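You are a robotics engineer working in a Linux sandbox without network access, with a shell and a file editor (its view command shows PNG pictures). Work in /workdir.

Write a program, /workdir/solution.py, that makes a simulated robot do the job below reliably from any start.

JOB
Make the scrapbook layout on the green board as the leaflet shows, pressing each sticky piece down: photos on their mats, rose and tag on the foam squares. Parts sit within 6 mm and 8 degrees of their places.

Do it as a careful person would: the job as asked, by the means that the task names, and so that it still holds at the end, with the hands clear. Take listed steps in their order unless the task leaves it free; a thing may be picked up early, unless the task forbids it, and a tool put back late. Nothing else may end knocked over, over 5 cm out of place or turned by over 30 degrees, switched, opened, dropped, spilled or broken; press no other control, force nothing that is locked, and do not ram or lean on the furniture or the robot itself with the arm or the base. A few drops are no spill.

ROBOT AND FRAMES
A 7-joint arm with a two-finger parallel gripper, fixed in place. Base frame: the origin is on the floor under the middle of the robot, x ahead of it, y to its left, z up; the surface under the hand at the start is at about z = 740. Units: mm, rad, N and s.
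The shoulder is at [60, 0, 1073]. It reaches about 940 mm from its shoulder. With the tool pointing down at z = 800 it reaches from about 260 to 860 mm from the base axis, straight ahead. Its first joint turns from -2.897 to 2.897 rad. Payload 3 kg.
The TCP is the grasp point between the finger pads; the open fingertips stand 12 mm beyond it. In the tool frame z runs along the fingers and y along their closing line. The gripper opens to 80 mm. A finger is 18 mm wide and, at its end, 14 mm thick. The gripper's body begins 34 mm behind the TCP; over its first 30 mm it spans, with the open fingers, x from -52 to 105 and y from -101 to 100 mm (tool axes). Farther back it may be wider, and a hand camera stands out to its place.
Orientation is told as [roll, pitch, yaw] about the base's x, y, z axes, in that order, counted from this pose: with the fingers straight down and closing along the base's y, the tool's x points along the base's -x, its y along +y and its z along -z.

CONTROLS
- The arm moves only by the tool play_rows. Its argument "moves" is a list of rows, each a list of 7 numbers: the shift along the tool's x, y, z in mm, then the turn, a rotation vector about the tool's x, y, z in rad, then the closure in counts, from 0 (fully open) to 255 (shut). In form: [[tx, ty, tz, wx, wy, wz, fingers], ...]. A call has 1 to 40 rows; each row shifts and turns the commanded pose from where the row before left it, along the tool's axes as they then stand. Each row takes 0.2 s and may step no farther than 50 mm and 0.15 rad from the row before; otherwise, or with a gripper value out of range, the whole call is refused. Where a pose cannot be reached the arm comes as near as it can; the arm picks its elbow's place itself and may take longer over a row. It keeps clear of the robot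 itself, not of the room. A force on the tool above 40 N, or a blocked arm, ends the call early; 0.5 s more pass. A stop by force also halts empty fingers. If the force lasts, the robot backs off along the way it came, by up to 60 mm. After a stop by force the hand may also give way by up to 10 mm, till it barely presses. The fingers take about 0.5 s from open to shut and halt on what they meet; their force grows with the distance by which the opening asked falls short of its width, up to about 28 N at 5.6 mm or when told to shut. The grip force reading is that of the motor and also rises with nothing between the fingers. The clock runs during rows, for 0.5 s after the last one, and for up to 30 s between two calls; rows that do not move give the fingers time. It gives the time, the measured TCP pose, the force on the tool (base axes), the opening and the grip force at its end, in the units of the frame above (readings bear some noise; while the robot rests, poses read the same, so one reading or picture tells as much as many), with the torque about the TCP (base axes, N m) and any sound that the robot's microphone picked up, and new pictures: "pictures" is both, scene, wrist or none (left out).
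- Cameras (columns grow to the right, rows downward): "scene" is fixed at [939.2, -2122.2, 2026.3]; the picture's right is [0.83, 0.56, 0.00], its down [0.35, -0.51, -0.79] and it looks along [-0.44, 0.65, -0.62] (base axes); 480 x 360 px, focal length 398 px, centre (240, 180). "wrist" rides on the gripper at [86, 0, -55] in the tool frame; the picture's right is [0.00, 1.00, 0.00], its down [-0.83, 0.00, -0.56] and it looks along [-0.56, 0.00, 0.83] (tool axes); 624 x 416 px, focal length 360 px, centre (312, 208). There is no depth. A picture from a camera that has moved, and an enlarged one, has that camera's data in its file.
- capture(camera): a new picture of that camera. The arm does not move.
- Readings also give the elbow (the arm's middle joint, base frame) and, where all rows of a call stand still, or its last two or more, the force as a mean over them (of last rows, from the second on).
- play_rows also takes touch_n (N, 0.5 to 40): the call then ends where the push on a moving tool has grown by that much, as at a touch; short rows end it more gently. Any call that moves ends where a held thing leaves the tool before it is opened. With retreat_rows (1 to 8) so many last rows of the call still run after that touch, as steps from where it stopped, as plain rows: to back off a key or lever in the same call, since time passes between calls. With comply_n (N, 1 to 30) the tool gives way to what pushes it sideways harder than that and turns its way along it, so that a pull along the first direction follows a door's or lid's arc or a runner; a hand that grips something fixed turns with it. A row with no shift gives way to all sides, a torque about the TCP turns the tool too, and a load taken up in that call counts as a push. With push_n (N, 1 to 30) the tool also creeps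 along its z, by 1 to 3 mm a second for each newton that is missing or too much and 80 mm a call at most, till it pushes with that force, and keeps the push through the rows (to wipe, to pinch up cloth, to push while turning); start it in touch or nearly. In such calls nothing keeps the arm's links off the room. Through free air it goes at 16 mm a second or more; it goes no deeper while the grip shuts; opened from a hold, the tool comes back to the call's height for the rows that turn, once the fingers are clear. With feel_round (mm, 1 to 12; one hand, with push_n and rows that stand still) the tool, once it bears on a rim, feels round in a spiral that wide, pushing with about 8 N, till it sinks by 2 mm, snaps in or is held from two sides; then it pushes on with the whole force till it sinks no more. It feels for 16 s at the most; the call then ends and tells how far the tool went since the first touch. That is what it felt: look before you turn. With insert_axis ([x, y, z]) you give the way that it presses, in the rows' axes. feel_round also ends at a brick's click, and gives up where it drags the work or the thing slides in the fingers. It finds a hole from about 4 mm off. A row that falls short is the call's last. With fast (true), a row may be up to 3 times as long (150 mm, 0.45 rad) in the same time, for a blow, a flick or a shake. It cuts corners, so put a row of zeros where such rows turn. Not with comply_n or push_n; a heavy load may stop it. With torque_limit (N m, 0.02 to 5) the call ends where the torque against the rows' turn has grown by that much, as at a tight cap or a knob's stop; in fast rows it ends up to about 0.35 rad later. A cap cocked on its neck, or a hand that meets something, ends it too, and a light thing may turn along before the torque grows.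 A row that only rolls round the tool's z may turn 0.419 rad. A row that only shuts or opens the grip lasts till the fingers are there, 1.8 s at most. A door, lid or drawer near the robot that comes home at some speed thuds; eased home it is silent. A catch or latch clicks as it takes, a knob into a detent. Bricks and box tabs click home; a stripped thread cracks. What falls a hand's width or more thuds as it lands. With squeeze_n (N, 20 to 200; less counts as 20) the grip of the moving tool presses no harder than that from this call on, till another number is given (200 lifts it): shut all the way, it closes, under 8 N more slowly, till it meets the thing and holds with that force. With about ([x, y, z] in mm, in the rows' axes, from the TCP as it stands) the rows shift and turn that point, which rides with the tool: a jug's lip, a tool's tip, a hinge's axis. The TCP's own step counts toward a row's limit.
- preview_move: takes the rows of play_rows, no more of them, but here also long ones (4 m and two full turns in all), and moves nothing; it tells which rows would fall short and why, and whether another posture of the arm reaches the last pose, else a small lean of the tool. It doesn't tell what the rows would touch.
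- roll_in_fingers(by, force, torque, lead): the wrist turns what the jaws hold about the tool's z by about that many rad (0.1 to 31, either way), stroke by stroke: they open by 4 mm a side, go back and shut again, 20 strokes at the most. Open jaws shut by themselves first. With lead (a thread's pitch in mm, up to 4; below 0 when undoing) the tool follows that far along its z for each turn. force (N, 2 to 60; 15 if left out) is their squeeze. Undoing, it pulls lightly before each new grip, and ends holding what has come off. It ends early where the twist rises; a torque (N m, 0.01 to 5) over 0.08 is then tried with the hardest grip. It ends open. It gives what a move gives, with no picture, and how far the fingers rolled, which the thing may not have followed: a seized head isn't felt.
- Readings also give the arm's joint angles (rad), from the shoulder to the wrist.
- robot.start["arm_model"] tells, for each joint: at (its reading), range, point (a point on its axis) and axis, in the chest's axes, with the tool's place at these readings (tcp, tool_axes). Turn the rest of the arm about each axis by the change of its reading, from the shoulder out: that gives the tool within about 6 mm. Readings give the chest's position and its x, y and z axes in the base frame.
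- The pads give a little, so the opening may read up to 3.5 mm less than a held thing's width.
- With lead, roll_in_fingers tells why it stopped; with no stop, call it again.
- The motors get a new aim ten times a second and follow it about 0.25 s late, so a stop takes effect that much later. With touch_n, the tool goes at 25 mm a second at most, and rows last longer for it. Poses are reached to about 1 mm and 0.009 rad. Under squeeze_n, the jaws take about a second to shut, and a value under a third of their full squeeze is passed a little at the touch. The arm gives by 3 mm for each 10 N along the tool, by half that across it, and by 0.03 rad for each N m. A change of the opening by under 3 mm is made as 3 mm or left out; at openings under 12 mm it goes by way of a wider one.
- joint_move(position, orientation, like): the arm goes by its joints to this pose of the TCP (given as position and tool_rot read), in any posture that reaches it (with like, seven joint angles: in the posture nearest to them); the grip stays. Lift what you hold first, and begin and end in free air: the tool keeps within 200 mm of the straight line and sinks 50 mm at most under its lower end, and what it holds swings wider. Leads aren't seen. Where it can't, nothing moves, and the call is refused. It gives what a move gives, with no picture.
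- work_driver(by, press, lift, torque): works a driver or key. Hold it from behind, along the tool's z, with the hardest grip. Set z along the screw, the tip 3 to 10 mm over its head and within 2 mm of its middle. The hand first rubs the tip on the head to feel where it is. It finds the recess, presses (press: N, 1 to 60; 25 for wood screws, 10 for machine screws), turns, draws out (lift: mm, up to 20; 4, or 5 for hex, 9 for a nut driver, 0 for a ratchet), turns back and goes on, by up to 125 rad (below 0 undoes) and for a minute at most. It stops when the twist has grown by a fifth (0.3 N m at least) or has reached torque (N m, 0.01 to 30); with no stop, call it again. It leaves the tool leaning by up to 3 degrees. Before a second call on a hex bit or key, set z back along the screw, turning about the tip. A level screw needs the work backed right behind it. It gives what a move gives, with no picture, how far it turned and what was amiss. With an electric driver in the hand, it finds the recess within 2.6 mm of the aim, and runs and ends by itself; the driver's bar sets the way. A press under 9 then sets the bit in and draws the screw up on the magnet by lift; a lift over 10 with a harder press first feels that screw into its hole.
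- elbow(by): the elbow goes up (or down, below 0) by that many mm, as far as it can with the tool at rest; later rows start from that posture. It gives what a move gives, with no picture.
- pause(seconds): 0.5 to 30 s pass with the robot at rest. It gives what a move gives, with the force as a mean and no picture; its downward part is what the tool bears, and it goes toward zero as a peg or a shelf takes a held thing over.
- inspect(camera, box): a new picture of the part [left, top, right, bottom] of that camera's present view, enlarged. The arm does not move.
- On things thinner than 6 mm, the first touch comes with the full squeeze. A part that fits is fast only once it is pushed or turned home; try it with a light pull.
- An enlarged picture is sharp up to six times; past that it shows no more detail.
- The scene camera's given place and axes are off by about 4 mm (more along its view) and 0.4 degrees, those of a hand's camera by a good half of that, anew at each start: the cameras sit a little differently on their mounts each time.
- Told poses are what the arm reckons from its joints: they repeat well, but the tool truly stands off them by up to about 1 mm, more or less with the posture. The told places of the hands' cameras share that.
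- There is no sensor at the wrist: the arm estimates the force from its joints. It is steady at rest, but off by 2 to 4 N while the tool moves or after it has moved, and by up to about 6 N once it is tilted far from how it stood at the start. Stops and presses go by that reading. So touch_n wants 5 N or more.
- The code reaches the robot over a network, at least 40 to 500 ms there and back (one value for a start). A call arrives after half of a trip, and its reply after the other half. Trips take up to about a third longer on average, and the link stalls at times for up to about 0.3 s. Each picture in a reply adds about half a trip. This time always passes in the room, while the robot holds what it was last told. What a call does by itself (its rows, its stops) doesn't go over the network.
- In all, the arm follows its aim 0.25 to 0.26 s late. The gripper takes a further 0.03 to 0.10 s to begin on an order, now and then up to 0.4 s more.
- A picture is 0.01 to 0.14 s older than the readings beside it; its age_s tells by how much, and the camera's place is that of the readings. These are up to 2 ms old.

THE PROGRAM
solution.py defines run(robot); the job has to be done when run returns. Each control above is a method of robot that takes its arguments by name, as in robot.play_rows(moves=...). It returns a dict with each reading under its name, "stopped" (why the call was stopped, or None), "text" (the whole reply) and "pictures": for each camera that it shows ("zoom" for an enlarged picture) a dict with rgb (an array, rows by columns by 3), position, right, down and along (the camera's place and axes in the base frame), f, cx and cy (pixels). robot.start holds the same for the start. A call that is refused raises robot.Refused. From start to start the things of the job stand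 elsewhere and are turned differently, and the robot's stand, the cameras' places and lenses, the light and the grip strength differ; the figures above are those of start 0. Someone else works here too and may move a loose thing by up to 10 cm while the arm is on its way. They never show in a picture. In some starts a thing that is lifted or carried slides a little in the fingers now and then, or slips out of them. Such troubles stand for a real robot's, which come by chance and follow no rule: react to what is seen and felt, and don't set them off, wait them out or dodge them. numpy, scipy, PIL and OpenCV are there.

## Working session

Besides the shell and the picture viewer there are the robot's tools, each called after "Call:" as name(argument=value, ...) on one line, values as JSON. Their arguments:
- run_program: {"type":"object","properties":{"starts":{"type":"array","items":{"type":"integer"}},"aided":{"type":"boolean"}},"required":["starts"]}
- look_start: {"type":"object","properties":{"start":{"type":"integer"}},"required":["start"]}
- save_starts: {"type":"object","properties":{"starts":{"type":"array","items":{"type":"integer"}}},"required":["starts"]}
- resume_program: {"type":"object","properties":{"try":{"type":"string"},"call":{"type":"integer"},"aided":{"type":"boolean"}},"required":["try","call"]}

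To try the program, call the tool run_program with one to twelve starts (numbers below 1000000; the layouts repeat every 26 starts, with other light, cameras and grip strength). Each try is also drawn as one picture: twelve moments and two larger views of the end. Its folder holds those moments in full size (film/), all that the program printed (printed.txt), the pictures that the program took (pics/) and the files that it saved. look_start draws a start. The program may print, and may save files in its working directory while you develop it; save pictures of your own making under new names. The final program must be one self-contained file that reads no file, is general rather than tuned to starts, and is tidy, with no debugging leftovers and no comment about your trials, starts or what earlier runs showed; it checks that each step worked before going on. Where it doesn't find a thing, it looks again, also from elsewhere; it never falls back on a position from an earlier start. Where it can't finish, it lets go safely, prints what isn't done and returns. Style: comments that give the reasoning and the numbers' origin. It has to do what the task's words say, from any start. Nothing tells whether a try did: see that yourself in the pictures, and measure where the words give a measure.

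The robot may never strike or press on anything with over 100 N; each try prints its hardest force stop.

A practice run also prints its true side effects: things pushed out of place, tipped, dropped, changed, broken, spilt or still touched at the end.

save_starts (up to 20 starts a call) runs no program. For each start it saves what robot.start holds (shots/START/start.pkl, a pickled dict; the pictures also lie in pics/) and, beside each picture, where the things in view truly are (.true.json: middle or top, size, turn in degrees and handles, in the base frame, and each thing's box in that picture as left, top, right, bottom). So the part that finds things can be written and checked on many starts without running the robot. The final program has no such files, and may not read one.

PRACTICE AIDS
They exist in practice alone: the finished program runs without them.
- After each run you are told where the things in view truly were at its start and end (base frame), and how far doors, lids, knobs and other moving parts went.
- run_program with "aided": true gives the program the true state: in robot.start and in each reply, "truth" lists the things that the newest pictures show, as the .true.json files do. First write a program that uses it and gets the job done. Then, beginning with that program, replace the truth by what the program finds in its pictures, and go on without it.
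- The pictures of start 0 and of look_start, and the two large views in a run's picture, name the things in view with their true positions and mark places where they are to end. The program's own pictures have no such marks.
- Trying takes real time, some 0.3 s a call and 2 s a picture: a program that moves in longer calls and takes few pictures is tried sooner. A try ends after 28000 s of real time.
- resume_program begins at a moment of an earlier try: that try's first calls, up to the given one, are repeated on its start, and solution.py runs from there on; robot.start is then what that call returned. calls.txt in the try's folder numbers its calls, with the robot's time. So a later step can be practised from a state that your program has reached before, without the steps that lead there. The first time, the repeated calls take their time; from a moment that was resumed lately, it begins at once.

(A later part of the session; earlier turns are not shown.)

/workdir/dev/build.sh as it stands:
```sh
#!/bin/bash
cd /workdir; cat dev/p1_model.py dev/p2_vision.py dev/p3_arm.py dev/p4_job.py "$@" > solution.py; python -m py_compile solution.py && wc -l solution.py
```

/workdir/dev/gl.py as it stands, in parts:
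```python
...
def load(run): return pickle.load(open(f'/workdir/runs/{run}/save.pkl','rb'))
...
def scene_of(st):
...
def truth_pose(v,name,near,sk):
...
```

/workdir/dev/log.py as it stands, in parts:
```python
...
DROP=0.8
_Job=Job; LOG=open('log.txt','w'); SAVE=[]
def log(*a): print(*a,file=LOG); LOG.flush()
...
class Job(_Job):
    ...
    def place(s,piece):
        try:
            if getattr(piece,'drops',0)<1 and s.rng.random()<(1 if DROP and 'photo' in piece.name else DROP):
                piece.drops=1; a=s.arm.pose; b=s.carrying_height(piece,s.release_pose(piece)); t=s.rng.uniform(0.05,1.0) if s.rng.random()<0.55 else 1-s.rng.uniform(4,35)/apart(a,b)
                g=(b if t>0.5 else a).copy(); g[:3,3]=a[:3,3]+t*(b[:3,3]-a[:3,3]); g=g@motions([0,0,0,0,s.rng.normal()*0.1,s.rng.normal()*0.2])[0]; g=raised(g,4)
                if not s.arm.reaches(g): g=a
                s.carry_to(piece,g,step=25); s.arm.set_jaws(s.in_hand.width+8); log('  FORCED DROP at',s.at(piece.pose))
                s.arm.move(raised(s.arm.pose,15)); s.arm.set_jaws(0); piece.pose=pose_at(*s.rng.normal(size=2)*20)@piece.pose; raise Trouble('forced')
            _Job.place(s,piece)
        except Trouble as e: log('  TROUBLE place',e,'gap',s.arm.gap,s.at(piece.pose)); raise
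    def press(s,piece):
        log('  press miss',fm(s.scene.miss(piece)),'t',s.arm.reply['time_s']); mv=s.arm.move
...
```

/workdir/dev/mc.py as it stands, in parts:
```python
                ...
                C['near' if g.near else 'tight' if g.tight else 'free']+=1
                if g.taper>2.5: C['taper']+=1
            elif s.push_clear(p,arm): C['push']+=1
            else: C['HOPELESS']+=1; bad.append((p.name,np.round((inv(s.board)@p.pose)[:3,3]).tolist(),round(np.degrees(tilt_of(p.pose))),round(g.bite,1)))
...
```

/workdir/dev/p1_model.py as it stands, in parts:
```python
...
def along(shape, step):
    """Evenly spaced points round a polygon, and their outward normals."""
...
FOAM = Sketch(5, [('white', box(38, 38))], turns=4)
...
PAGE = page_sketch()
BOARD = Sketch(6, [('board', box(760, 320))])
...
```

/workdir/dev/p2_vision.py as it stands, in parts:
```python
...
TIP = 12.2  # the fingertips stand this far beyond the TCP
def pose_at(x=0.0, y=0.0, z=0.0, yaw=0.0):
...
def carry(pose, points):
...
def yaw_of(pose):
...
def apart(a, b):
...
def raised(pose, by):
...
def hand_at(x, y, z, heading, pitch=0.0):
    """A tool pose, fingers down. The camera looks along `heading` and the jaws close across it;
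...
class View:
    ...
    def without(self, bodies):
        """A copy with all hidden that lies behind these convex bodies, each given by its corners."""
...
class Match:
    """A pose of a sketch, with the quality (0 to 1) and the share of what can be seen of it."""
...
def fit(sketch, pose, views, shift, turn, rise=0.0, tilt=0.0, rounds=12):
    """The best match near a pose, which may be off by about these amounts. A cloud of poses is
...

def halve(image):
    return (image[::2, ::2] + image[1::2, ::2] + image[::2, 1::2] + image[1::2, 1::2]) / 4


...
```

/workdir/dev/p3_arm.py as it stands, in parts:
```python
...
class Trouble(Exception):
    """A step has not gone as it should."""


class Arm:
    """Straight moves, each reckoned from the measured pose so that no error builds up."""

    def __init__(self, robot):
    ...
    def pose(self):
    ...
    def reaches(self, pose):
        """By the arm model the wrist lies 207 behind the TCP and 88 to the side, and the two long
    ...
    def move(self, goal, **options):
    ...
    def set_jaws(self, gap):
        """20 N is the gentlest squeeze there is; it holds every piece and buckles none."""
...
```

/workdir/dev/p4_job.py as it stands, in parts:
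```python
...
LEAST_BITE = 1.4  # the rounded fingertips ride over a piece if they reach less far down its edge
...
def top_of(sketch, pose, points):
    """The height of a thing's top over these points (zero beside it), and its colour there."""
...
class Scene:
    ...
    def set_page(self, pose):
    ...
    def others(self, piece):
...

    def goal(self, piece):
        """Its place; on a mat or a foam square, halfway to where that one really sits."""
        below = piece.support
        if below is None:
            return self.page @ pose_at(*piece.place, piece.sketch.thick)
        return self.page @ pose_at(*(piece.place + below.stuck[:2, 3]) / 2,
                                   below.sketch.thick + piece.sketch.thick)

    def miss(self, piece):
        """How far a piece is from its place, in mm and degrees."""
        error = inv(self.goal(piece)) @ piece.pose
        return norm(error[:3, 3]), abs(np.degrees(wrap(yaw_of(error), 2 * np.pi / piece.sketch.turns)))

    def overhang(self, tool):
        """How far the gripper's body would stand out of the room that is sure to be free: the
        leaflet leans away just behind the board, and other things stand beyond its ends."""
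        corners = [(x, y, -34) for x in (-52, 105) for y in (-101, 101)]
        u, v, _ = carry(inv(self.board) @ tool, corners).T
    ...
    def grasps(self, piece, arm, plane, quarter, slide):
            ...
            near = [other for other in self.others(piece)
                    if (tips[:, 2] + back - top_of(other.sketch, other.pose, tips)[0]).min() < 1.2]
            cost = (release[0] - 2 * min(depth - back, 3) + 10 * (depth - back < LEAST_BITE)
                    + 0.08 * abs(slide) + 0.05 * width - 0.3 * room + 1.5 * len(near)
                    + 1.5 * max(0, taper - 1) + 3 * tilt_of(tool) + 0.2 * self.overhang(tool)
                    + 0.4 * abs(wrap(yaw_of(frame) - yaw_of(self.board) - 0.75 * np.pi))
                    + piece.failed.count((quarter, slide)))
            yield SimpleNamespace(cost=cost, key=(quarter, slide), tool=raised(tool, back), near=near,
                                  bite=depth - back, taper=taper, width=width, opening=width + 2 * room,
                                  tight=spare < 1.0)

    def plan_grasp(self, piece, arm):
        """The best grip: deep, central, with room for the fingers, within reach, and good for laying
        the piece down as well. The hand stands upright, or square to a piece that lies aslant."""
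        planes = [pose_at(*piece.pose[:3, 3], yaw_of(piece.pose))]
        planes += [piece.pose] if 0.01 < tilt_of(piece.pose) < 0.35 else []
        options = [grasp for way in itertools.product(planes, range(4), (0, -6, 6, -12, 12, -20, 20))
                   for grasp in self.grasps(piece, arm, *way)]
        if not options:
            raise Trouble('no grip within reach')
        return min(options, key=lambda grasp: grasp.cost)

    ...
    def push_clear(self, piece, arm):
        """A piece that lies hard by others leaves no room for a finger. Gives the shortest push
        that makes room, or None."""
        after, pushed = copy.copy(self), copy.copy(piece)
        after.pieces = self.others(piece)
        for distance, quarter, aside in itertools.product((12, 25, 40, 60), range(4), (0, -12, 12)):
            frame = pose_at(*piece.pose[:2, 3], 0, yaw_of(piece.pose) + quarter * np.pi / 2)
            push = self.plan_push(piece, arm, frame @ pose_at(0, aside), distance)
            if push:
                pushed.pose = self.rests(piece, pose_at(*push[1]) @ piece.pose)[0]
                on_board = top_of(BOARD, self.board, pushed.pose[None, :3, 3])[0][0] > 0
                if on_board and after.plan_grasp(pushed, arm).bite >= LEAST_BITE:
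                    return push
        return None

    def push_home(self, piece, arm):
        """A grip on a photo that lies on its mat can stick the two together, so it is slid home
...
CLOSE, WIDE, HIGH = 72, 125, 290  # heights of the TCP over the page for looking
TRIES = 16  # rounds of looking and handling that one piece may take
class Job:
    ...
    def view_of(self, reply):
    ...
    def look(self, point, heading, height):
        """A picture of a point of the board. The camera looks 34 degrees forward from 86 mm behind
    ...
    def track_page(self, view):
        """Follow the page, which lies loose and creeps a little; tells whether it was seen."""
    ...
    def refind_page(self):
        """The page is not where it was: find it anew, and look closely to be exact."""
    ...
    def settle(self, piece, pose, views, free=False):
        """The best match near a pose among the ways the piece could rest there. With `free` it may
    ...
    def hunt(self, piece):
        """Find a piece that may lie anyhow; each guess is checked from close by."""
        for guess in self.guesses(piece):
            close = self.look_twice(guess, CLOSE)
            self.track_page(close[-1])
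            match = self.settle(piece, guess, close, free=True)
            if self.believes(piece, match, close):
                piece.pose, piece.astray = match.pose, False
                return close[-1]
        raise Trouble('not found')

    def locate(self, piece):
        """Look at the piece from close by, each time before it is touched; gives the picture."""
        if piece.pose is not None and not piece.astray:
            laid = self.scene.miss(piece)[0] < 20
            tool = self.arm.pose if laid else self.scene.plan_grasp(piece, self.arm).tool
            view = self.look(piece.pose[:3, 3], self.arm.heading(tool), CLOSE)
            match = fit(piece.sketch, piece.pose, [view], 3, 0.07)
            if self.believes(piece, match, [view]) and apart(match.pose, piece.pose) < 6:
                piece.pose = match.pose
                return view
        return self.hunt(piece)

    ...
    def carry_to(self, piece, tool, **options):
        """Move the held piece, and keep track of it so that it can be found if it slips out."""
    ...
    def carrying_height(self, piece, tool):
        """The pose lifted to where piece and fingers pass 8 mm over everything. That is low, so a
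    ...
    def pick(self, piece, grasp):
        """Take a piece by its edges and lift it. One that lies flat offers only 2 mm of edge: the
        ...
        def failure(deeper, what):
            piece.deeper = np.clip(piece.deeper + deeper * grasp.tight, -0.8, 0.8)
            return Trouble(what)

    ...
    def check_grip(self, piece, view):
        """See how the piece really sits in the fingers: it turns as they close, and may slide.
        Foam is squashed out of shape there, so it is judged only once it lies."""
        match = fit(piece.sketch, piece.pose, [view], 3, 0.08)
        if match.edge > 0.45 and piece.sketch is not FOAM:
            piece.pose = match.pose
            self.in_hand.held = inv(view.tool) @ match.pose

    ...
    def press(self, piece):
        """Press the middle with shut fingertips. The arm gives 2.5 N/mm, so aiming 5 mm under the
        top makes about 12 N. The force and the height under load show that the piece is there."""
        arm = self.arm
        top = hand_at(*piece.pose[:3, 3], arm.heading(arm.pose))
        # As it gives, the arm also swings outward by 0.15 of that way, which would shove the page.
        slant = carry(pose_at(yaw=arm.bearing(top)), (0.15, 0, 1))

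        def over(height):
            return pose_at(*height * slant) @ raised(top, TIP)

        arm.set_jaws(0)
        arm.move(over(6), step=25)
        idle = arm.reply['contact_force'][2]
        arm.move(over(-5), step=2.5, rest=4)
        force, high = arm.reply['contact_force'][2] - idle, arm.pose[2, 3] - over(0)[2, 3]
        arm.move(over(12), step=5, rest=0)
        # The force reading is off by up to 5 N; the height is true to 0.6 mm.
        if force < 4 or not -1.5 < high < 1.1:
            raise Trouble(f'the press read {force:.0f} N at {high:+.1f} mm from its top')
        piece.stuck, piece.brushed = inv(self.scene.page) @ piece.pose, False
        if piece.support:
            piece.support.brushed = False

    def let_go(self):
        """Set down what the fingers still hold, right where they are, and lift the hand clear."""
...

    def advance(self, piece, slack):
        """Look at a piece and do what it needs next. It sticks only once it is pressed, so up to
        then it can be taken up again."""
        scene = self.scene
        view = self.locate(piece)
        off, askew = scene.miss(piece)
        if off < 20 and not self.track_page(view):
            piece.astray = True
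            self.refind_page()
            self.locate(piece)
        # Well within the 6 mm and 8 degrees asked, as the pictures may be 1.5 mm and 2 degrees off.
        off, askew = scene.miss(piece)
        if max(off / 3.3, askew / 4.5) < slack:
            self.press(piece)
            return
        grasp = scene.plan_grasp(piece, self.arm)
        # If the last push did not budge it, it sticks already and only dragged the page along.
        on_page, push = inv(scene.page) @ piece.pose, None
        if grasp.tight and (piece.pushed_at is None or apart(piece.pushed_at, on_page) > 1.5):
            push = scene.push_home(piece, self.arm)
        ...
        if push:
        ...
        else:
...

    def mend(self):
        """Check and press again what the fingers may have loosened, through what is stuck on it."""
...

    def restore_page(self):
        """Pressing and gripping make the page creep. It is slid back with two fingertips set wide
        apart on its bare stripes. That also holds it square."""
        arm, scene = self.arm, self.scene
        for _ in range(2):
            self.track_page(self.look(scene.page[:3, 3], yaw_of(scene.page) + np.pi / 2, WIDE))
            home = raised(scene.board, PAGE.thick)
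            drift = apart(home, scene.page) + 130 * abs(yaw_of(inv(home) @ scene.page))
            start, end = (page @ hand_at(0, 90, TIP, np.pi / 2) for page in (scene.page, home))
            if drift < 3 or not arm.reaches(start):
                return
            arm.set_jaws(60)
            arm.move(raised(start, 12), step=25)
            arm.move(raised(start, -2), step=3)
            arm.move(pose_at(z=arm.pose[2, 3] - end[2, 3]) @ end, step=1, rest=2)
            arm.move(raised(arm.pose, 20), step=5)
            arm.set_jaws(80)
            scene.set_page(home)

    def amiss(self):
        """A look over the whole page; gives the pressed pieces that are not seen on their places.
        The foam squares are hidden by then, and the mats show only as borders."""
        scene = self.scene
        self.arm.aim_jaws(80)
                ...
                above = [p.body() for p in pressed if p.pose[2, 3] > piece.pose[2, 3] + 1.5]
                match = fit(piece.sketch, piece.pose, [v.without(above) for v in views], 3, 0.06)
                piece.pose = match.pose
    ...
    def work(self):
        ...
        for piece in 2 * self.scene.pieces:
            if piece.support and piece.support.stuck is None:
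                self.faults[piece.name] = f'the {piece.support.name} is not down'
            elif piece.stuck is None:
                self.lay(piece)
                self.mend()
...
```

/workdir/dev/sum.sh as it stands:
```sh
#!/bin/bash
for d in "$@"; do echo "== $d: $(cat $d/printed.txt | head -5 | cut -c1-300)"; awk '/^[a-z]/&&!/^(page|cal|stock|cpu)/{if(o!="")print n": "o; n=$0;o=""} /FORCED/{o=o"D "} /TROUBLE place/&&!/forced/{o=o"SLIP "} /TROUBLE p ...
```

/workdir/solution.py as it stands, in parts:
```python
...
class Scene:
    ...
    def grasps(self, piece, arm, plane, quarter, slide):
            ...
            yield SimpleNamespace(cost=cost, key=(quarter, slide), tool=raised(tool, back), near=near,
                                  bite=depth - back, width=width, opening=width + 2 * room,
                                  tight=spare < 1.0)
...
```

```bash
cd /workdir && python - <<'E'
def rep(a,b):
    global s
    assert s.count(a)==1,a
    s=s.replace(a,b)
def between(a,b,new):
    global s
    i=s.index(a); j=s.index(b,i); s=s[:i]+new+s[j:]
p='/workdir/dev/p2_vision.py'; s=open(p).read()
rep('''def halve(image):''','''def refit(sketch, pose, views):
    """A fit that is not misled by a shift along the thing, which leaves two sides matching: more
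    fits start 9 mm to each side, and are followed as long as they are clearly better."""
    best = fit(sketch, pose, views, 3, 0.07)
    while True:
        rivals = [fit(sketch, best.pose @ pose_at(*aside), views, 3, 0.07, rounds=10)
                  for aside in ((9, 0), (-9, 0), (0, 9), (0, -9))]
        better = [m for m in rivals if m.quality > best.quality + 0.04 and m.seen > 0.8 * best.seen]
        if not better:
            return best
        best = max(better, key=lambda m: m.quality)


def halve(image):''')
open(p,'w').write(s)

p='/workdir/dev/p3_arm.py'; s=open(p).read()
rep('''    """A step has not gone as it should."""
''','''    """A step has not gone as it should."""


class Impasse(Trouble):
    """A trouble that trying again right away would not cure."""
''')
open(p,'w').write(s)

p='/workdir/dev/p4_job.py'; s=open(p).read()
rep("bite=depth - back, taper=taper, width=width,","bite=depth - back, width=width,")
rep("(0, -6, 6, -12, 12, -20, 20)","(0, -4, 4, -9, 9, -14, 14, -21, 21)")
rep("raise Trouble('no grip within reach')","raise Impasse('no grip within reach')")
rep("raise Trouble('not found')","raise Impasse('not found')")
between('    def goal(self, piece):','    def miss(','''    def goal(self, piece):
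        """Its place; on a mat or a foam square, halfway to where that one really sits."""
        below, place, top = piece.support, piece.place, piece.sketch.thick
        if below and below.stuck is not None:
            place = (place + below.stuck[:2, 3]) / 2
        return self.page @ pose_at(*place, top + (below.sketch.thick if below else 0))

    def upset(self, piece):
        """A grip or a press that went wrong may have shoved the pieces round about. A foam square
        can't be checked through what lies on it, so it counts as not laid."""
        for other in self.others(piece):
            if other.stuck is not None and apart(other.pose, piece.pose) < 70:
                other.brushed = True
                if other is piece.support and other.sketch is FOAM:
                    other.stuck = None

''')
rep('''        """A piece that lies hard by others leaves no room for a finger. Gives the shortest push
        that makes room, or None."""
        after, pushed = copy.copy(self), copy.copy(piece)
''','''        """A piece that lies hard by others leaves no room for a finger. Gives the shortest push
        that makes room, else the longest that there is, else None."""
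        after, pushed, longest = copy.copy(self), copy.copy(piece), None
''')
rep('''                on_board = top_of(BOARD, self.board, pushed.pose[None, :3, 3])[0][0] > 0
                if on_board and after.plan_grasp(pushed, arm).bite >= LEAST_BITE:
                    return push
        return None
''','''                if top_of(BOARD, self.board, pushed.pose[None, :3, 3])[0][0] > 0:
                    longest = push
                    if after.plan_grasp(pushed, arm).bite >= LEAST_BITE:
                        return push
        return longest
''')
rep('''            match = self.settle(piece, guess, close, free=True)
''','''            rough = refit(piece.sketch, self.settle(piece, guess, close).pose, close)
            match = self.settle(piece, rough.pose, close, free=True)
''')
rep("match = fit(piece.sketch, piece.pose, [view], 3, 0.07)","match = refit(piece.sketch, piece.pose, [view])")
rep('''        match = fit(piece.sketch, piece.pose, [view], 3, 0.08)
        if match.edge > 0.45 and piece.sketch is not FOAM:''','''        match = refit(piece.sketch, piece.pose, [view])
        if match.edge > 0.45 and piece.sketch is not FOAM:''')
rep("match = fit(piece.sketch, piece.pose, [v.without(above) for v in views], 3, 0.06)","match = refit(piece.sketch, piece.pose, [view.without(above) for view in views])")
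rep('''            piece.deeper = np.clip(piece.deeper + deeper * grasp.tight, -0.8, 0.8)
''','''            piece.deeper = np.clip(piece.deeper + deeper * grasp.tight, -0.6, 0.8)
            scene.upset(piece)
''')
rep('''        if force < 4 or not -1.5 < high < 1.1:
''','''        if force < 4 or not -1.5 < high < 0.85:
            self.scene.upset(piece)
''')
between('    def advance(self, piece, slack):','    def mend(self):','''    def lay_support(self, piece):
        """See to the mat or foam square first. If the piece is in the way, it goes back to its rails."""
        scene = self.scene
        if piece.home is not None and scene.miss(piece)[0] < 90:
            self.locate(piece)
            self.pick(piece, scene.plan_grasp(piece, self.arm))
            over_rails = self.carrying_height(piece, piece.home @ inv(self.in_hand.held))
            self.carry_to(piece, over_rails, step=25)
            self.let_go()
            piece.astray = True
        self.lay(piece.support)
        if piece.support.stuck is None:
            raise Impasse(f'the {piece.support.name} is not down')

    def advance(self, piece, slack):
        """Look at a piece and do what it needs next: press it, push it, or carry it to its place."""
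        scene = self.scene
        if piece.support and piece.support.stuck is None:
            self.lay_support(piece)
        view = self.locate(piece)
        if scene.miss(piece)[0] < 20 and not self.track_page(view):
            piece.astray = True
            self.refind_page()
            self.locate(piece)
        # Well within the 6 mm and 8 degrees asked, as the pictures may be 1.5 mm and 2 degrees off.
        off, askew = scene.miss(piece)
        if max(off / 3.3, askew / 4.5) < slack:
            self.press(piece)
            return
        grasp = scene.plan_grasp(piece, self.arm)
        # If the last push did not budge it, it sticks already and only dragged the page along.
        on_page, push = inv(scene.page) @ piece.pose, None
        if grasp.tight and (piece.pushed_at is None or apart(piece.pushed_at, on_page) > 1.5):
            push = scene.push_home(piece, self.arm)
            if not push and grasp.bite < LEAST_BITE:
                push = scene.push_clear(piece, self.arm)
        if push:
            piece.pushed_at = on_page
            self.push(piece, *push)
        elif grasp.bite > 0:
            self.pick(piece, grasp)
            self.place(piece)
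        else:
            raise Impasse('no room for the fingers')

    def lay(self, piece):
        """Work on a piece till it is pressed down; less strictly once it has proved awkward."""
        fault, piece.stuck, piece.brushed = 'it would not stay on its place', None, False
        for done in range(TRIES):
            try:
                self.advance(piece, 1 if done < 4 else 1.35)
            except Trouble as trouble:
                fault, piece.astray = str(trouble), True
                self.let_go()
                if isinstance(trouble, Impasse):
                    break
            if piece.stuck is not None:
                self.faults.pop(piece.name, None)
                return
        self.faults[piece.name] = fault

''')
between('    def restore_page(self):','    def amiss(self):','''    def restore_page(self):
        """Pressing and gripping make the loose page creep. It is slid back by the shut fingertips on
        one end or the other of its bare stripes, which squares it too. They slip, so they go a third
        farther than it has to."""
        arm, scene = self.arm, self.scene
        home, ends = raised(scene.board, PAGE.thick), np.array([(-110, 90, TIP), (110, 90, TIP)])
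        for _ in range(5):
            if not self.track_page(self.look(scene.page[:3, 3], yaw_of(home) + np.pi / 2, WIDE)):
                self.refind_page()
            end, shift = max(zip(carry(scene.page, ends), carry(home, ends) - carry(scene.page, ends)),
                             key=lambda pair: norm(pair[1]))
            start = hand_at(*end, yaw_of(home) + np.pi / 2)
            if norm(shift) < 3.5 or not arm.reaches(start):
                return
            arm.set_jaws(0)
            arm.move(raised(start, 12), step=25)
            arm.move(raised(start, -2), step=3)
            arm.move(pose_at(*1.33 * shift[:2]) @ raised(start, -2), step=1.5, rest=2)
            arm.move(raised(arm.pose, 20), step=5)
            arm.set_jaws(80)
            scene.set_page(pose_at(*shift[:2] / 2) @ scene.page)

''')
rep('''            if piece.support and piece.support.stuck is None:
                self.faults[piece.name] = f'the {piece.support.name} is not down'
            elif piece.stuck is None:
''','''            if piece.stuck is None:
''')
open(p,'w').write(s)
p='/workdir/dev/mc.py'; s=open(p).read()
rep("                if g.taper>2.5: C['taper']+=1\n","")
open(p,'w').write(s)
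E
cat > dev/g5.py <<'E'
# refit against saved believes entries: does it fix wrong optima, and keep right ones?
exec(open('/workdir/dev/gl.py').read())
import glob,time
bad=0;n=0;t0=time.time()
for run in sys.argv[1:]:
    S=load(run)
    for e in S:
        if e['kind']!='believes': continue
        sc=scene_of(e['state']); p=next(q for q in sc.pieces if q.name==e['piece']); V=[view_of(S[i]) for i in e['views']]
        tp,t=truth_pose(V[-1],p.name,e['pose'],p.sketch)
        if tp is None: continue
        m0=Match(p.sketch,e['pose'],V); m=refit(p.sketch,e['pose'],V); a,b=apart(e['pose'],tp),apart(m.pose,tp); n+=1
        if (a>3.5 or b>3.5) and (m.quality>0.45 or a<3.5): print(run[-3:],p.name,'%.0f -> %.0f'%(a,b),'q %.2f -> %.2f e %.2f'%(m0.quality,m.quality,m.edge))
print(n,'entries',(time.time()-t0)/n,'s each')
E
python dev/g5.py 029_start508 029_start511 026_start424 > dev/g5a.txt & python dev/g5.py 029_start509 029_start507 026_start420; wait; cat dev/g5a.txt; grep -h "grip e" runs/026_*/log.txt runs/013_*/log.txt| sed 's/.*slid \[//; s/\].*//' | awk '{d=sqrt($1*$1+$2*$2); if(d>3||$4>4||$4<-4) print d,$4}' | tr '\n' ';'
```

```text
509 red mat 8 -> 8 q 0.54 -> 0.54 e 0.41
509 grey mat 38 -> 0 q 0.37 -> 0.85 e 0.77
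509 leaf sprig 19 -> 1 q 0.37 -> 0.81 e 0.80
509 letter A 12 -> 0 q 0.36 -> 0.85 e 0.87
509 tag 11 -> 1 q 0.64 -> 0.92 e 0.94
509 tag 10 -> 0 q 0.61 -> 0.89 e 0.94
507 red mat 11 -> 1 q 0.64 -> 0.78 e 0.79
507 grey mat 31 -> 1 q 0.40 -> 0.77 e 0.63
507 lake photo 30 -> 1 q 0.21 -> 0.80 e 0.84
507 azalea photo 34 -> 0 q 0.21 -> 0.59 e 0.77
507 leaf sprig 20 -> 1 q 0.36 -> 0.72 e 0.66
420 right foam square 70 -> 86 q 0.25 -> 0.50 e 0.38
132 entries 0.22887759317051282 s each
508 letter A 41 -> 2 q 0.23 -> 0.75 e 0.68
508 letter R 16 -> 1 q 0.42 -> 0.83 e 0.82
508 left foam square 30 -> 0 q 0.19 -> 0.72 e 0.63
508 tag 10 -> 1 q 0.65 -> 0.92 e 0.90
508 tag 10 -> 1 q 0.62 -> 0.89 e 0.90
508 tag 10 -> 1 q 0.62 -> 0.88 e 0.89
508 tag 10 -> 1 q 0.61 -> 0.88 e 0.90
508 rose 15 -> 1 q 0.39 -> 0.75 e 0.74
511 letter A 34 -> 1 q 0.09 -> 0.78 e 0.76
511 letter R 14 -> 1 q 0.30 -> 0.81 e 0.77
511 right foam square 34 -> 1 q 0.31 -> 0.68 e 0.67
511 tag 13 -> 1 q 0.61 -> 0.90 e 0.90
511 tag 13 -> 1 q 0.55 -> 0.83 e 0.86
424 red mat 27 -> 1 q 0.49 -> 0.78 e 0.71
424 grey mat 51 -> 7 q 0.15 -> 0.58 e 0.50
424 left foam square 22 -> 8 q 0.18 -> 0.48 e 0.72
141 entries 0.24121328448572904 s each
3.61248 -0.6;
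```

```bash
cd /workdir; python - <<'E'
p='/workdir/dev/log.py'; s=open(p).read()
s=s.replace("""            _Job.place(s,piece)
""","""            _Job.place(s,piece)
            if DROP and piece.name in('tag','rose') and not hasattr(piece,'ups') and s.rng.random()<0.4: piece.ups=1; log('  UPSET'); s.scene.upset(piece)
""")
open(p,'w').write(s)
p='/workdir/dev/sum.sh'; s=open(p).read()
s=s.replace('/PUSH/{o=o"PUSH "}','/PUSH/{o=o"PUSH "} /UPSET/{o=o"UPSET "}')
s=s.replace("| tr '\\n' '|'; echo; done","| tr '\\n' '|' | sed 's/left f unseen, right  unseen, //; s/|cpu.*//'; echo; done | sed 's/All pieces are pressed down on their places./OK/'")
open(p,'w').write(s)
E
dev/build.sh dev/log.py
```

```text
1429 solution.py
```

Call:
run_program(starts=[511,512,613,614,615,616], aided=true)

```text
start 511: the program ran to its end; ended at 955 s after 574 calls; force stops 0; side effects: none; picture: runs/030_start511/film.png
truly, at the start (base frame, mm): grey photo mat middle [240.0, 778.0, 754.0], turned -45.0 degrees; azalea photo middle [315.0, 704.0, 754.0], turned -45.0 degrees; red photo mat middle [170.0, 700.0, 754.0], turned -45.0 degrees; lake photo middle [103.0, 633.0, 754.0], turned -45.0 degrees; large foam square middle [481.0, 247.0, 755.0], turned -45.0 degrees; journaling tag middle [576.0, 187.0, 754.0], turned -45.0 degrees; leaf sprig middle [566.0, 297.0, 754.0], turned -45.0 degrees; letter p tile middle [728.0, 325.0, 754.0], turned -45.0 degrees; letter a tile middle [633.0, 421.0, 754.0], turned -45.0 degrees; letter r tile middle [665.0, 262.0, 754.0], turned -45.0 degrees; letter k tile middle [681.0, 373.0, 754.0], turned -45.0 degrees; facing page middle [410.0, 481.0, 747.0], turned -45.0 degrees; green project board middle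 [410.0, 481.0, 746.0], turned -45.0 degrees; scrapbook layout leaflet middle [674.0, 662.0, 873.0], turned -47.0 degrees
truly, at the end (base frame, mm): grey photo mat middle [383.0, 444.0, 748.0], turned -45.0 degrees; azalea photo middle [381.0, 444.0, 750.0], turned -45.0 degrees; red photo mat middle [420.0, 354.0, 748.0], turned -45.0 degrees; lake photo middle [418.0, 352.0, 750.0], turned -45.0 degrees; large foam square middle [459.0, 395.0, 750.0], turned 45.0 degrees; chipboard rose middle [364.0, 502.0, 753.0], turned -44.0 degrees; journaling tag middle [457.0, 397.0, 753.0], turned -44.0 degrees; leaf sprig middle [305.0, 461.0, 748.0], turned -45.0 degrees; letter p tile middle [437.0, 513.0, 749.0], turned -44.0 degrees; letter a tile middle [468.0, 483.0, 749.0], turned -45.0 degrees; letter r tile middle [499.0, 451.0, 749.0], turned -45.0 degrees; letter k tile middle [530.0, 422.0, 749.0], turned -44.0 degrees; facing page middle [410.0, 479.0, 747.0], turned -44.0 degrees; green project board middle [410.0, 481.0, 746.0], turned -45.0 degrees; scrapbook layout leaflet middle [674.0, 662.0, 873.0], turned -47.0 degrees
All pieces are pressed down on their places.

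start 512: the program ran to its end; ended at 852 s after 472 calls; force stops 0; side effects: none; picture: runs/030_start512/film.png
truly, at the start (base frame, mm): grey photo mat middle [240.0, 778.0, 754.0], turned -45.0 degrees; azalea photo middle [315.0, 704.0, 754.0], turned -45.0 degrees; red photo mat middle [170.0, 700.0, 754.0], turned -45.0 degrees; lake photo middle [103.0, 633.0, 754.0], turned -45.0 degrees; large foam square middle [481.0, 247.0, 755.0], turned -45.0 degrees; journaling tag middle [576.0, 187.0, 754.0], turned -45.0 degrees; leaf sprig middle [566.0, 297.0, 754.0], turned -45.0 degrees; letter p tile middle [728.0, 325.0, 754.0], turned -45.0 degrees; letter a tile middle [633.0, 421.0, 754.0], turned -45.0 degrees; letter r tile middle [665.0, 262.0, 754.0], turned -45.0 degrees; letter k tile middle [681.0, 373.0, 754.0], turned -45.0 degrees; facing page middle [410.0, 481.0, 747.0], turned -45.0 degrees; green project board middle [410.0, 481.0, 746.0], turned -45.0 degrees
truly, at the end (base frame, mm): grey photo mat middle [267.0, 734.0, 747.0], turned -56.0 degrees; azalea photo middle [315.0, 704.0, 754.0], turned -45.0 degrees; red photo mat middle [419.0, 356.0, 748.0], turned -44.0 degrees; lake photo middle [420.0, 356.0, 750.0], turned -46.0 degrees; chipboard rose middle [365.0, 505.0, 753.0], turned -45.0 degrees; journaling tag middle [460.0, 396.0, 753.0], turned -45.0 degrees; leaf sprig middle [307.0, 465.0, 748.0], turned -50.0 degrees; letter p tile middle [439.0, 515.0, 749.0], turned -45.0 degrees; letter a tile middle [467.0, 484.0, 749.0], turned -45.0 degrees; letter r tile middle [499.0, 454.0, 749.0], turned -45.0 degrees; letter k tile middle [529.0, 422.0, 749.0], turned -45.0 degrees; facing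 page middle [411.0, 481.0, 747.0], turned -45.0 degrees; green project board middle [410.0, 481.0, 746.0], turned -45.0 degrees; scrapbook layout leaflet middle [624.0, 706.0, 873.0], turned -37.0 degrees
Not done: grey mat (no room for the fingers), azalea photo (the grey mat is not down)

start 613: the program ran to its end; ended at 1282 s after 811 calls; force stops 0; side effects: none; picture: runs/030_start613/film.png
truly, at the start (base frame, mm): grey photo mat middle [134.0, 742.0, 754.0], turned -45.0 degrees; azalea photo middle [209.0, 668.0, 754.0], turned -45.0 degrees; red photo mat middle [64.0, 665.0, 754.0], turned -45.0 degrees; lake photo middle [-4.0, 598.0, 754.0], turned -45.0 degrees; large foam square middle [141.0, 587.0, 755.0], turned -45.0 degrees; large foam square middle [375.0, 212.0, 755.0], turned -45.0 degrees; journaling tag middle [470.0, 152.0, 754.0], turned -45.0 degrees; leaf sprig middle [460.0, 262.0, 754.0], turned -45.0 degrees; letter p tile middle [622.0, 290.0, 754.0], turned -45.0 degrees; letter a tile middle [527.0, 385.0, 754.0], turned -45.0 degrees; letter r tile middle [559.0, 226.0, 754.0], turned -45.0 degrees; letter k tile middle [575.0, 337.0, 754.0], turned -45.0 degrees; facing page middle [304.0, 445.0, 747.0], turned -45.0 degrees; green project board middle [304.0, 445.0, 746.0], turned -45.0 degrees; scrapbook layout leaflet middle [453.0, 711.0, 873.0], turned -48.0 degrees
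truly, at the end (base frame, mm): grey photo mat middle [277.0, 408.0, 748.0], turned -44.0 degrees; azalea photo middle [275.0, 411.0, 750.0], turned -45.0 degrees; red photo mat middle [313.0, 319.0, 748.0], turned -45.0 degrees; lake photo middle [313.0, 318.0, 750.0], turned -45.0 degrees; large foam square middle [84.0, 528.0, 754.0], turned -31.0 degrees; chipboard rose middle [75.0, 527.0, 757.0], turned -44.0 degrees; journaling tag middle [351.0, 356.0, 753.0], turned -44.0 degrees; leaf sprig middle [201.0, 425.0, 748.0], turned -46.0 degrees; letter p tile middle [332.0, 477.0, 749.0], turned -45.0 degrees; letter a tile middle [362.0, 446.0, 749.0], turned -45.0 degrees; letter r tile middle [392.0, 416.0, 749.0], turned -45.0 degrees; letter k tile middle [422.0, 386.0, 749.0], turned -44.0 degrees; facing page middle [304.0, 443.0, 747.0], turned -45.0 degrees; green project board middle [304.0, 446.0, 746.0], turned -45.0 degrees; scrapbook layout leaflet middle [453.0, 711.0, 873.0], turned -48.0 degrees
Not done: left foam square (not found), rose (the left foam square is not down)

start 614: the program ran to its end; ended at 915 s after 591 calls; force stops 0; side effects: none; picture: runs/030_start614/film.png
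truly, at the start (base frame, mm): grey photo mat middle [240.0, 778.0, 754.0], turned -45.0 degrees; azalea photo middle [315.0, 704.0, 754.0], turned -45.0 degrees; red photo mat middle [170.0, 700.0, 754.0], turned -45.0 degrees; lake photo middle [103.0, 633.0, 754.0], turned -45.0 degrees; large foam square middle [247.0, 622.0, 755.0], turned -45.0 degrees; large foam square middle [481.0, 247.0, 755.0], turned -45.0 degrees; chipboard rose middle [180.0, 562.0, 754.0], turned -45.0 degrees; journaling tag middle [576.0, 187.0, 754.0], turned -45.0 degrees; leaf sprig middle [566.0, 297.0, 754.0], turned -45.0 degrees
truly, at the end (base frame, mm): grey photo mat middle [384.0, 446.0, 748.0], turned -45.0 degrees; azalea photo middle [384.0, 448.0, 750.0], turned -45.0 degrees; red photo mat middle [419.0, 358.0, 748.0], turned -45.0 degrees; lake photo middle [419.0, 357.0, 750.0], turned -44.0 degrees; chipboard rose middle [364.0, 503.0, 753.0], turned -45.0 degrees; journaling tag middle [458.0, 396.0, 753.0], turned -45.0 degrees; leaf sprig middle [306.0, 463.0, 748.0], turned -46.0 degrees; letter p tile middle [437.0, 514.0, 749.0], turned -44.0 degrees; letter a tile middle [467.0, 484.0, 749.0], turned -45.0 degrees; letter r tile middle [498.0, 455.0, 749.0], turned -44.0 degrees; letter k tile middle [529.0, 425.0, 749.0], turned -43.0 degrees; facing page middle [410.0, 481.0, 747.0], turned -45.0 degrees; green project board middle [410.0, 481.0, 746.0], turned -45.0 degrees; scrapbook layout leaflet middle [663.0, 669.0, 873.0], turned -47.0 degrees
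All pieces are pressed down on their places.

start 615: the program ran to its end; ended at 912 s after 624 calls; force stops 0; side effects: none; picture: runs/030_start615/film.png
truly, at the start (base frame, mm): grey photo mat middle [240.0, 778.0, 754.0], turned -45.0 degrees; azalea photo middle [315.0, 704.0, 754.0], turned -45.0 degrees; red photo mat middle [170.0, 700.0, 754.0], turned -45.0 degrees; lake photo middle [103.0, 633.0, 754.0], turned -45.0 degrees; large foam square middle [481.0, 247.0, 755.0], turned -45.0 degrees; journaling tag middle [576.0, 187.0, 754.0], turned -45.0 degrees; leaf sprig middle [566.0, 297.0, 754.0], turned -45.0 degrees; letter p tile middle [728.0, 325.0, 754.0], turned -45.0 degrees; letter a tile middle [633.0, 421.0, 754.0], turned -45.0 degrees; letter r tile middle [665.0, 262.0, 754.0], turned -45.0 degrees; letter k tile middle [681.0, 373.0, 754.0], turned -45.0 degrees; facing page middle [410.0, 481.0, 747.0], turned -45.0 degrees; green project board middle [410.0, 481.0, 746.0], turned -45.0 degrees; scrapbook layout leaflet middle [674.0, 662.0, 873.0], turned -47.0 degrees
truly, at the end (base frame, mm): grey photo mat middle [381.0, 445.0, 748.0], turned -45.0 degrees; azalea photo middle [380.0, 445.0, 750.0], turned -46.0 degrees; red photo mat middle [419.0, 357.0, 748.0], turned -45.0 degrees; lake photo middle [419.0, 357.0, 750.0], turned -46.0 degrees; large foam square middle [459.0, 399.0, 750.0], turned -45.0 degrees; chipboard rose middle [364.0, 507.0, 754.0], turned -45.0 degrees; journaling tag middle [268.0, 581.0, 751.0], turned 8.0 degrees; leaf sprig middle [306.0, 465.0, 748.0], turned -47.0 degrees; letter p tile middle [435.0, 513.0, 749.0], turned -45.0 degrees; letter a tile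 middle [468.0, 483.0, 749.0], turned -46.0 degrees; letter r tile middle [497.0, 453.0, 749.0], turned -45.0 degrees; letter k tile middle [528.0, 423.0, 749.0], turned -45.0 degrees; facing page middle [410.0, 481.0, 747.0], turned -45.0 degrees; green project board middle [410.0, 481.0, 746.0], turned -45.0 degrees; scrapbook layout leaflet middle [674.0, 662.0, 873.0], turned -47.0 degrees
Not done: tag (not found)

start 616: the program ran to its end; ended at 1414 s after 867 calls; force stops 1, the hardest at 40 N; side effects: none; picture: runs/030_start616/film.png
truly, at the start (base frame, mm): azalea photo middle [315.0, 704.0, 754.0], turned -45.0 degrees; red photo mat middle [170.0, 700.0, 754.0], turned -45.0 degrees; lake photo middle [103.0, 633.0, 754.0], turned -45.0 degrees; large foam square middle [481.0, 247.0, 755.0], turned -45.0 degrees; chipboard rose middle [180.0, 562.0, 754.0], turned -45.0 degrees; journaling tag middle [576.0, 187.0, 754.0], turned -45.0 degrees; leaf sprig middle [566.0, 297.0, 754.0], turned -45.0 degrees; letter p tile middle [728.0, 325.0, 754.0], turned -45.0 degrees; letter a tile middle [633.0, 421.0, 754.0], turned -45.0 degrees; letter r tile middle [665.0, 262.0, 754.0], turned -45.0 degrees; letter k tile middle [681.0, 373.0, 754.0], turned -45.0 degrees; facing page middle [410.0, 481.0, 747.0], turned -45.0 degrees; green project board middle [410.0, 481.0, 746.0], turned -45.0 degrees
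truly, at the end (base frame, mm): grey photo mat middle [384.0, 445.0, 748.0], turned 135.0 degrees; azalea photo middle [383.0, 446.0, 750.0], turned -45.0 degrees; red photo mat middle [420.0, 357.0, 748.0], turned -46.0 degrees; lake photo middle [417.0, 358.0, 750.0], turned -41.0 degrees; chipboard rose middle [181.0, 562.0, 757.0], turned -44.0 degrees; journaling tag middle [461.0, 396.0, 753.0], turned -45.0 degrees; leaf sprig middle [308.0, 464.0, 748.0], turned -47.0 degrees; letter p tile middle [440.0, 514.0, 749.0], turned -45.0 degrees; letter a tile middle [470.0, 484.0, 749.0], turned -45.0 degrees; letter r tile middle [499.0, 454.0, 749.0], turned -44.0 degrees; letter k tile middle [530.0, 424.0, 749.0], turned -45.0 degrees; facing page middle [412.0, 482.0, 747.0], turned -45.0 degrees; green project board middle [410.0, 481.0, 746.0], turned -45.0 degrees; scrapbook layout leaflet middle [624.0, 706.0, 873.0], turned -37.0 degrees
Not done: left foam square (not found), rose (the left foam square is not down)
```

```bash
cd /workdir; dev/sum.sh runs/030_* | cut -c1-1000
```

```text
== runs/030_start511: OK
red mat: D h t |grey mat: D h t |lake photo: D h - PUSH h |azalea photo: D h PUSH h t AF |letter P: t D h t |letter R: D h - t x(thedidnotget) h t |letter K: D h t |right foam square: D h t |tag: D h PUSH h PUSH h |rose: D h t |PAGE before [12.5 0.2 1.5 1.9]|END red ma 1.0/-1, grey m 1.1/-1, lake p 3.8/-1, azalea 1.6/-1, leaf s 1.0/-1, P 1.2/0, A 1.2/-1, R 1.5/-1, K 1.0/0, left f 144.0/-1, right  0.6/-1, tag 3.2/0, rose 1.1/0|PAGE [1.4 -1.4 1.5 0.6] t 950.8
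== runs/030_start512: Not done: grey mat (no room for the fingers), azalea photo (the grey mat is not down)
red mat: D h t |grey mat: D h pg? PUSH h pg? |lake photo: D h t |grey mat: h |leaf sprig: D h |letter P: D h t |letter A: D h - t |letter K: D h - t |left foam square: D h t |right foam square: D h - |tag: D h PUSH h PUSH h |grey mat: h |grey mat: h pg? |PAGE before [-4.0 3.8 1.5 0.7]|END red ma 0.7/1, grey m 310.7/-11, lake p 0.8/-1, azalea 267.1/0, leaf s 1.2/-5, P 1.9/0, A 1.5/0, R 1.3/0, K 0.3/0, tag 0.9/0, rose 0.7/0|PAGE [-0.5 0.9 1.5 0.0] t 847.2
== runs/030_start613: Not done: left foam square (not found), rose (the left foam square is not down)
red mat: D h t |grey mat: D h PUSH h PUSH h t |lake photo: D h t AF |azalea photo: D h PUSH h PUSH h PUSH h |leaf sprig: D h t |letter R: D h t |letter K: D h t |left foam square: D h - t |right foam square: D h t |tag: D h PUSH h PUSH h |rose: D h AF PRESS(15 +1.2) h |left foam square: - h - - t x(thedidnotkeep) h - - - - pg? - - pg? - pg? - - pg? - |left foam square: h - - - - pg? - - pg? - pg? - - pg? - |left foam square: h - - - - pg? - - - pg? - - pg? - |PAGE before [-1.6 3.6 1.5 1.0]|END red ma 0.7/0, grey m 1.3/1, lake p 0.8/0, azalea 3.4/0, leaf s 1.9/-1, P 1.9/0, A 1.1/0, R 1.3/0, K 1.7/1, left f 183.7/14, right  317.4/14, tag 2.4/1, rose 191.9/1|PAGE [1.6 -1.7 1.5 0.5] t 1277.9
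== runs/030_start614: OK
red mat: D h t |grey mat: D h PUSH h t |lake photo: SLIP h t AF |azalea photo: D h PUSH h PUSH h |letter P: D h t |letter A: D h t |letter R: D h t x(thedidnotget) h t |letter K: D h t |right foam square: D h - t x(thedidnotget) h t |tag: D h UPSET t AF |right foam square: h |rose: D h AF |PAGE before [-0.6 0.2 1.5 0.4]|END red ma 1.5/0, grey m 2.3/0, lake p 0.7/1, azalea 3.3/0, leaf s 1.2/-1, P 0.5/1, A 0.9/0, R 2.3/1, K 2.8/2, tag 0.2/0, rose 2.1/0|PAGE [-0.5 0.3 1.5 0.5] t 910.0
== runs/030_start615: Not done: tag (not found)
red mat: D h |grey mat: D h pg? t |lake photo: D h |azalea photo: D h t |leaf sprig: D h t |letter P: D h - - - - t AF |letter R: D h - t |letter K: D h t |right foam square: D h - |tag: D h - h - - - - - - - pg? - pg? - pg? - |rose: D h UPSET AF |left foam square: h |tag: h - |PAGE before [-1.1 0.4 1.5 -0.1]|END red ma 0.7/0, grey m 1.0/0, lake p 0.7/-1, azalea 1.8/-1, leaf s 1.2/-2, P 1.9/0, A 0.7/-1, R 0.7/0, K 0.7/0, left f 142.8/0, right  3.0/0, tag 265.1/53, rose 2.1/0|PAGE [-0.6 -0.7 1.5 -0.3] t 908.3
== runs/030_start616: Not done: left foam square (not found), rose (the left foam square is not down)
red mat: D h t |grey mat: D h t |lake photo: D h PUSH h |azalea photo: D h PUSH h PUSH h |leaf sprig: D h t |letter P: D h t x(thedidnotkeep) h t |letter R: D h t |letter K: D h t |left foam square: D h t |right foam square: D h t |tag: D h t AF UPSET |right foam square: h |rose: D h t UPSET AF |left foam square: - h - - - - - - pg? - - - pg? - |left foam square: h - - - - - - pg? - - - pg? - |left foam square: h - - - t x(thedidnotkeep) h - - - - - - pg? - pg? - - pg? - |PAGE before [0.2 1.1 1.5 -0.0]|END red ma 0.7/-1, grey m 1.7/0, lake p 3.5/4, azalea 1.0/0, leaf s 1.2/-2, P 1.2/0, A 0.7/0, R 0.7/1, K 0.7/0, tag 1.5/0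, rose 192.6/1|PAGE [0.7 1.9 1.5 0.1] t 1410.2
```

```bash
cd /workdir && f(){ awk "/^$2/{p=1} p" runs/030_start$1/log.txt | grep -v "    page \|HUNT" | sed -n $3p | cut -c1-150; }; echo 613; f 613 rose 4,22; echo 616; f 616 rose 4,16; echo 615; f 615 tag 3,16; echo 615P;  f 615 "letter P" 3,12; echo 512; f 512 grey 3,9
```

```text
613
  FORCED DROP at [-57.0 -19.5 24.8 -12.8]
  TROUBLE place forced gap 0.0 [-31.0 -14.6 24.8 -12.8]
  see rose True q 0.75 c 0.77 e 0.73 s 2.00 [-56.9 -19.5 8.5 -12.4] err [0.3 0.6 -0.2] yaw 0.6 tilt 0/0 v [151, 152]
  pick (1, 9) bite 4.0+0.0 w 56.4 open 68.4 tight False lean 0.00 ['leaf sprig'] t 839.4
    ALONG False [('leaf sprig', 'err [-0.2 0.1 0.8] yaw 0.7 tilt 0/0')] v 154
    grip e 0.67 gap 55.8 slid [1.1 -0.4 0.0 0.7 0.0] err [1.9 0.4 0.5] yaw 0.9 tilt 0/0 v 156
  see rose True q 0.68 c 0.71 e 0.64 s 1.00 [-51.0 -13.3 8.5 -1.0] err [-0.1 0.4 -1.2] yaw -1.0 tilt 0/6 v [158]
  press miss [1.4 1.9] t 857.7
    F [2.1 -2.3 15.0] d [-0.4 1.3 1.2]
  TROUBLE press the press read 15 N at +1.2 mm from its top
  see rose True q 0.79 c 0.79 e 0.80 s 2.00 [-50.6 -13.6 8.9 -0.3] err [-0.3 0.8 -0.8] yaw -0.3 tilt 7/6 v [161, 162]
  pick (1, -4) bite 4.0+0.0 w 56.4 open 68.4 tight False lean 0.00 [] t 874.5
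left foam square
  see left foam square False q 0.33 c 0.71 e 0.31 s 1.00 [-41.3 -15.0 6.5 81.5] err [172.9 83.0 -3.7] yaw -22.5 tilt 0/7 v [164]
  see left foam square False q 0.28 c 0.67 e 0.26 s 2.00 [-40.7 -17.5 8.6 84.5] err [-133.8 4.5 2.4] yaw -6.6 tilt 6/0 v [167, 168]
  see left foam square False q 0.32 c 0.57 e 0.56 s 2.00 [51.6 -33.7 8.6 4.8] no truth v [172, 173]
  see left foam square True q 0.51 c 0.78 e 0.56 s 2.00 [47.8 -29.4 7.7 0.8] no truth v [175, 176]
  pick (1, 4) bite 3.5+0.0 w 38.0 open 50.0 tight True lean 0.06 ['red mat'] t 918.2
  TROUBLE pick the fingers did not keep hold of it gap 0.0 dz 29.9
616
  FORCED DROP at [-179.9 -84.1 25.1 -9.2]
  TROUBLE place forced gap 0.0 [-208.8 -69.2 25.1 -9.2]
  see rose True q 0.79 c 0.76 e 0.83 s 2.00 [-179.4 -83.7 7.1 -8.7] err [0.4 -0.3 0.5] yaw 0.4 tilt 6/7 v [150, 151]
  pick (1, -4) bite 4.0+0.0 w 56.4 open 68.4 tight True lean 0.11 [] t 933.1
    grip e 0.71 gap 55.8 slid [-0.8 -1.3 0.0 -0.6 0.0] err [-1.2 -1.1 0.2] yaw 0.4 tilt 0/2 v 153
  UPSET
  see rose True q 0.78 c 0.81 e 0.75 s 1.00 [-49.6 -13.4 8.5 1.5] err [-0.6 0.2 0.9] yaw 0.5 tilt 0/0 v [155]
  pick (1, 0) bite 4.0+0.0 w 56.4 open 68.4 tight False lean 0.00 ['leaf sprig'] t 964.6
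    ALONG False [('leaf sprig', 'err [1.2 0.3 0.9] yaw 1.1 tilt 0/0')] v 157
left foam square
  see left foam square False q 0.44 c 0.79 e 0.38 s 1.00 [-38.6 -18.0 6.5 -9.3] no truth v [159]
  see left foam square False q 0.44 c 0.80 e 0.39 s 2.00 [-39.8 -43.8 8.5 -0.3] err [-134.3 -18.1 2.4] yaw -0.3 tilt 0/0 v [162, 163]
  see left foam square False q 0.34 c 0.58 e 0.59 s 2.00 [51.2 -34.0 8.4 1.9] no truth v [167, 168]
615
  pick (0, 0) bite 4.0+0.0 w 44.0 open 56.0 tight False lean 0.00 [] t 615.9
  FORCED DROP at [294.8 -81.6 23.8 -19.0]
  TROUBLE place forced gap 0.0 [248.9 -88.2 23.8 -19.0]
  see tag True q 0.92 c 0.90 e 0.95 s 1.99 [294.2 -83.7 8.7 -19.2] err [-1.0 0.2 2.0] yaw -0.1 tilt 8/8 v [141, 142]
  pick (0, 0) bite 4.0+0.0 w 43.7 open 55.7 tight False lean 0.00 [] t 634.8
    grip e 0.84 gap 42.6 slid [-0.5 -0.3 0.0 -0.7 0.0] err [-0.8 -0.7 2.1] yaw -0.7 tilt 0/0 v 144
  see tag False q 0.42 c 0.32 e 0.55 s 1.00 [91.0 -20.2 8.5 0.1] err [-23.4 11.0 -36.2] yaw -124.8 tilt 0/90 v [146]
  see tag False q 0.42 c 0.41 e 0.43 s 2.00 [93.2 -20.6 8.5 5.7] err [-10.7 -15.6 -37.2] yaw 95.8 tilt 0/90 v [149, 150]
  see tag False q 0.45 c 0.39 e 0.52 s 2.00 [67.4 40.0 6.5 -90.1] err [-6.9 -20.0 -37.2] yaw 0.0 tilt 0/90 v [154, 155]
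  see tag False q 0.43 c 0.53 e 0.34 s 2.00 [107.9 29.0 7.5 -56.1] err [-35.6 32.7 -37.2] yaw 125.0 tilt 3/90 v [157, 158]
  see tag False q 0.46 c 0.57 e 0.37 s 2.00 [58.1 55.1 6.5 -54.3] err [-27.5 -3.6 -38.2] yaw 35.8 tilt 0/90 v [160, 161]
  see tag False q 0.28 c 0.21 e 0.38 s 2.00 [-142.5 119.4 3.5 169.7] err [-4.1 17.2 -42.2] yaw -45.2 tilt 0/90 v [166, 167]
  see tag False q 0.38 c 0.40 e 0.37 s 2.00 [-147.3 106.2 3.5 -172.7] err [-26.4 35.8 -40.2] yaw 9.5 tilt 0/90 v [169, 170]
  see tag False q 0.46 c 0.49 e 0.43 s 2.00 [92.2 42.0 6.5 -90.2] err [-16.1 -20.8 -37.2] yaw -0.0 tilt 0/90 v [172, 173]
615P
  pick (0, 0) bite 4.5+0.0 w 31.0 open 43.0 tight False lean 0.00 [] t 294.2
  FORCED DROP at [249.1 94.4 29.5 -4.8]
  TROUBLE place forced gap 0.0 [226.9 132.9 29.5 -4.8]
  see letter P False q 0.52 c 0.66 e 0.41 s 2.00 [199.5 112.2 11.4 -9.9] err [-47.9 19.1 1.3] yaw -5.8 tilt 9/26 v [60, 61]
  see letter P False q 0.72 c 0.70 e 0.74 s 2.00 [335.0 23.7 11.7 -0.1] err [87.4 -69.3 1.5] yaw 4.0 tilt 2/26 v [65, 66]
  see letter P False q 0.51 c 0.64 e 0.40 s 2.00 [200.9 112.0 13.0 -172.2] err [-46.7 19.1 2.8] yaw -168.1 tilt 0/26 v [68, 69]
  see letter P False q 0.43 c 0.53 e 0.36 s 2.00 [254.5 101.3 14.0 107.0] err [7.6 8.4 4.0] yaw 111.2 tilt 25/26 v [71, 72]
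  see letter P True q 0.68 c 0.70 e 0.67 s 2.00 [245.7 93.7 9.6 -3.3] err [-1.3 0.8 -0.4] yaw 0.8 tilt 25/26 v [77, 78]
  pick (1, -4) bite 1.4+0.0 w 42.0 open 54.0 tight True lean 0.00 ['letter K'] t 355.3
    ALONG False [('letter K', 'err [0.2 0.7 0.8] yaw -0.2 tilt 0/0')] v 80
512
  pick (0, 0) bite 4.0+0.0 w 58.0 open 70.0 tight False lean 0.10 [] t 112.5
  FORCED DROP at [-285.8 69.5 29.4 -3.0]
  TROUBLE place forced gap 0.0 [-315.0 74.3 29.4 -3.0]
  see grey mat True q 0.93 c 0.94 e 0.93 s 2.00 [-285.2 69.4 5.6 -3.2] err [-0.4 -0.1 -0.5] yaw -0.5 tilt 7/7 v [20, 21]
  PUSH [-300.3 15.1 19.7 -93.2] [3.4 59.9 0.0]
  see grey mat True q 0.72 c 0.84 e 0.62 s 2.00 [-280.7 75.4 6.6 -12.4] err [0.3 -1.2 4.5] yaw -1.7 tilt 8/0 v [24, 25]
lake photo
```

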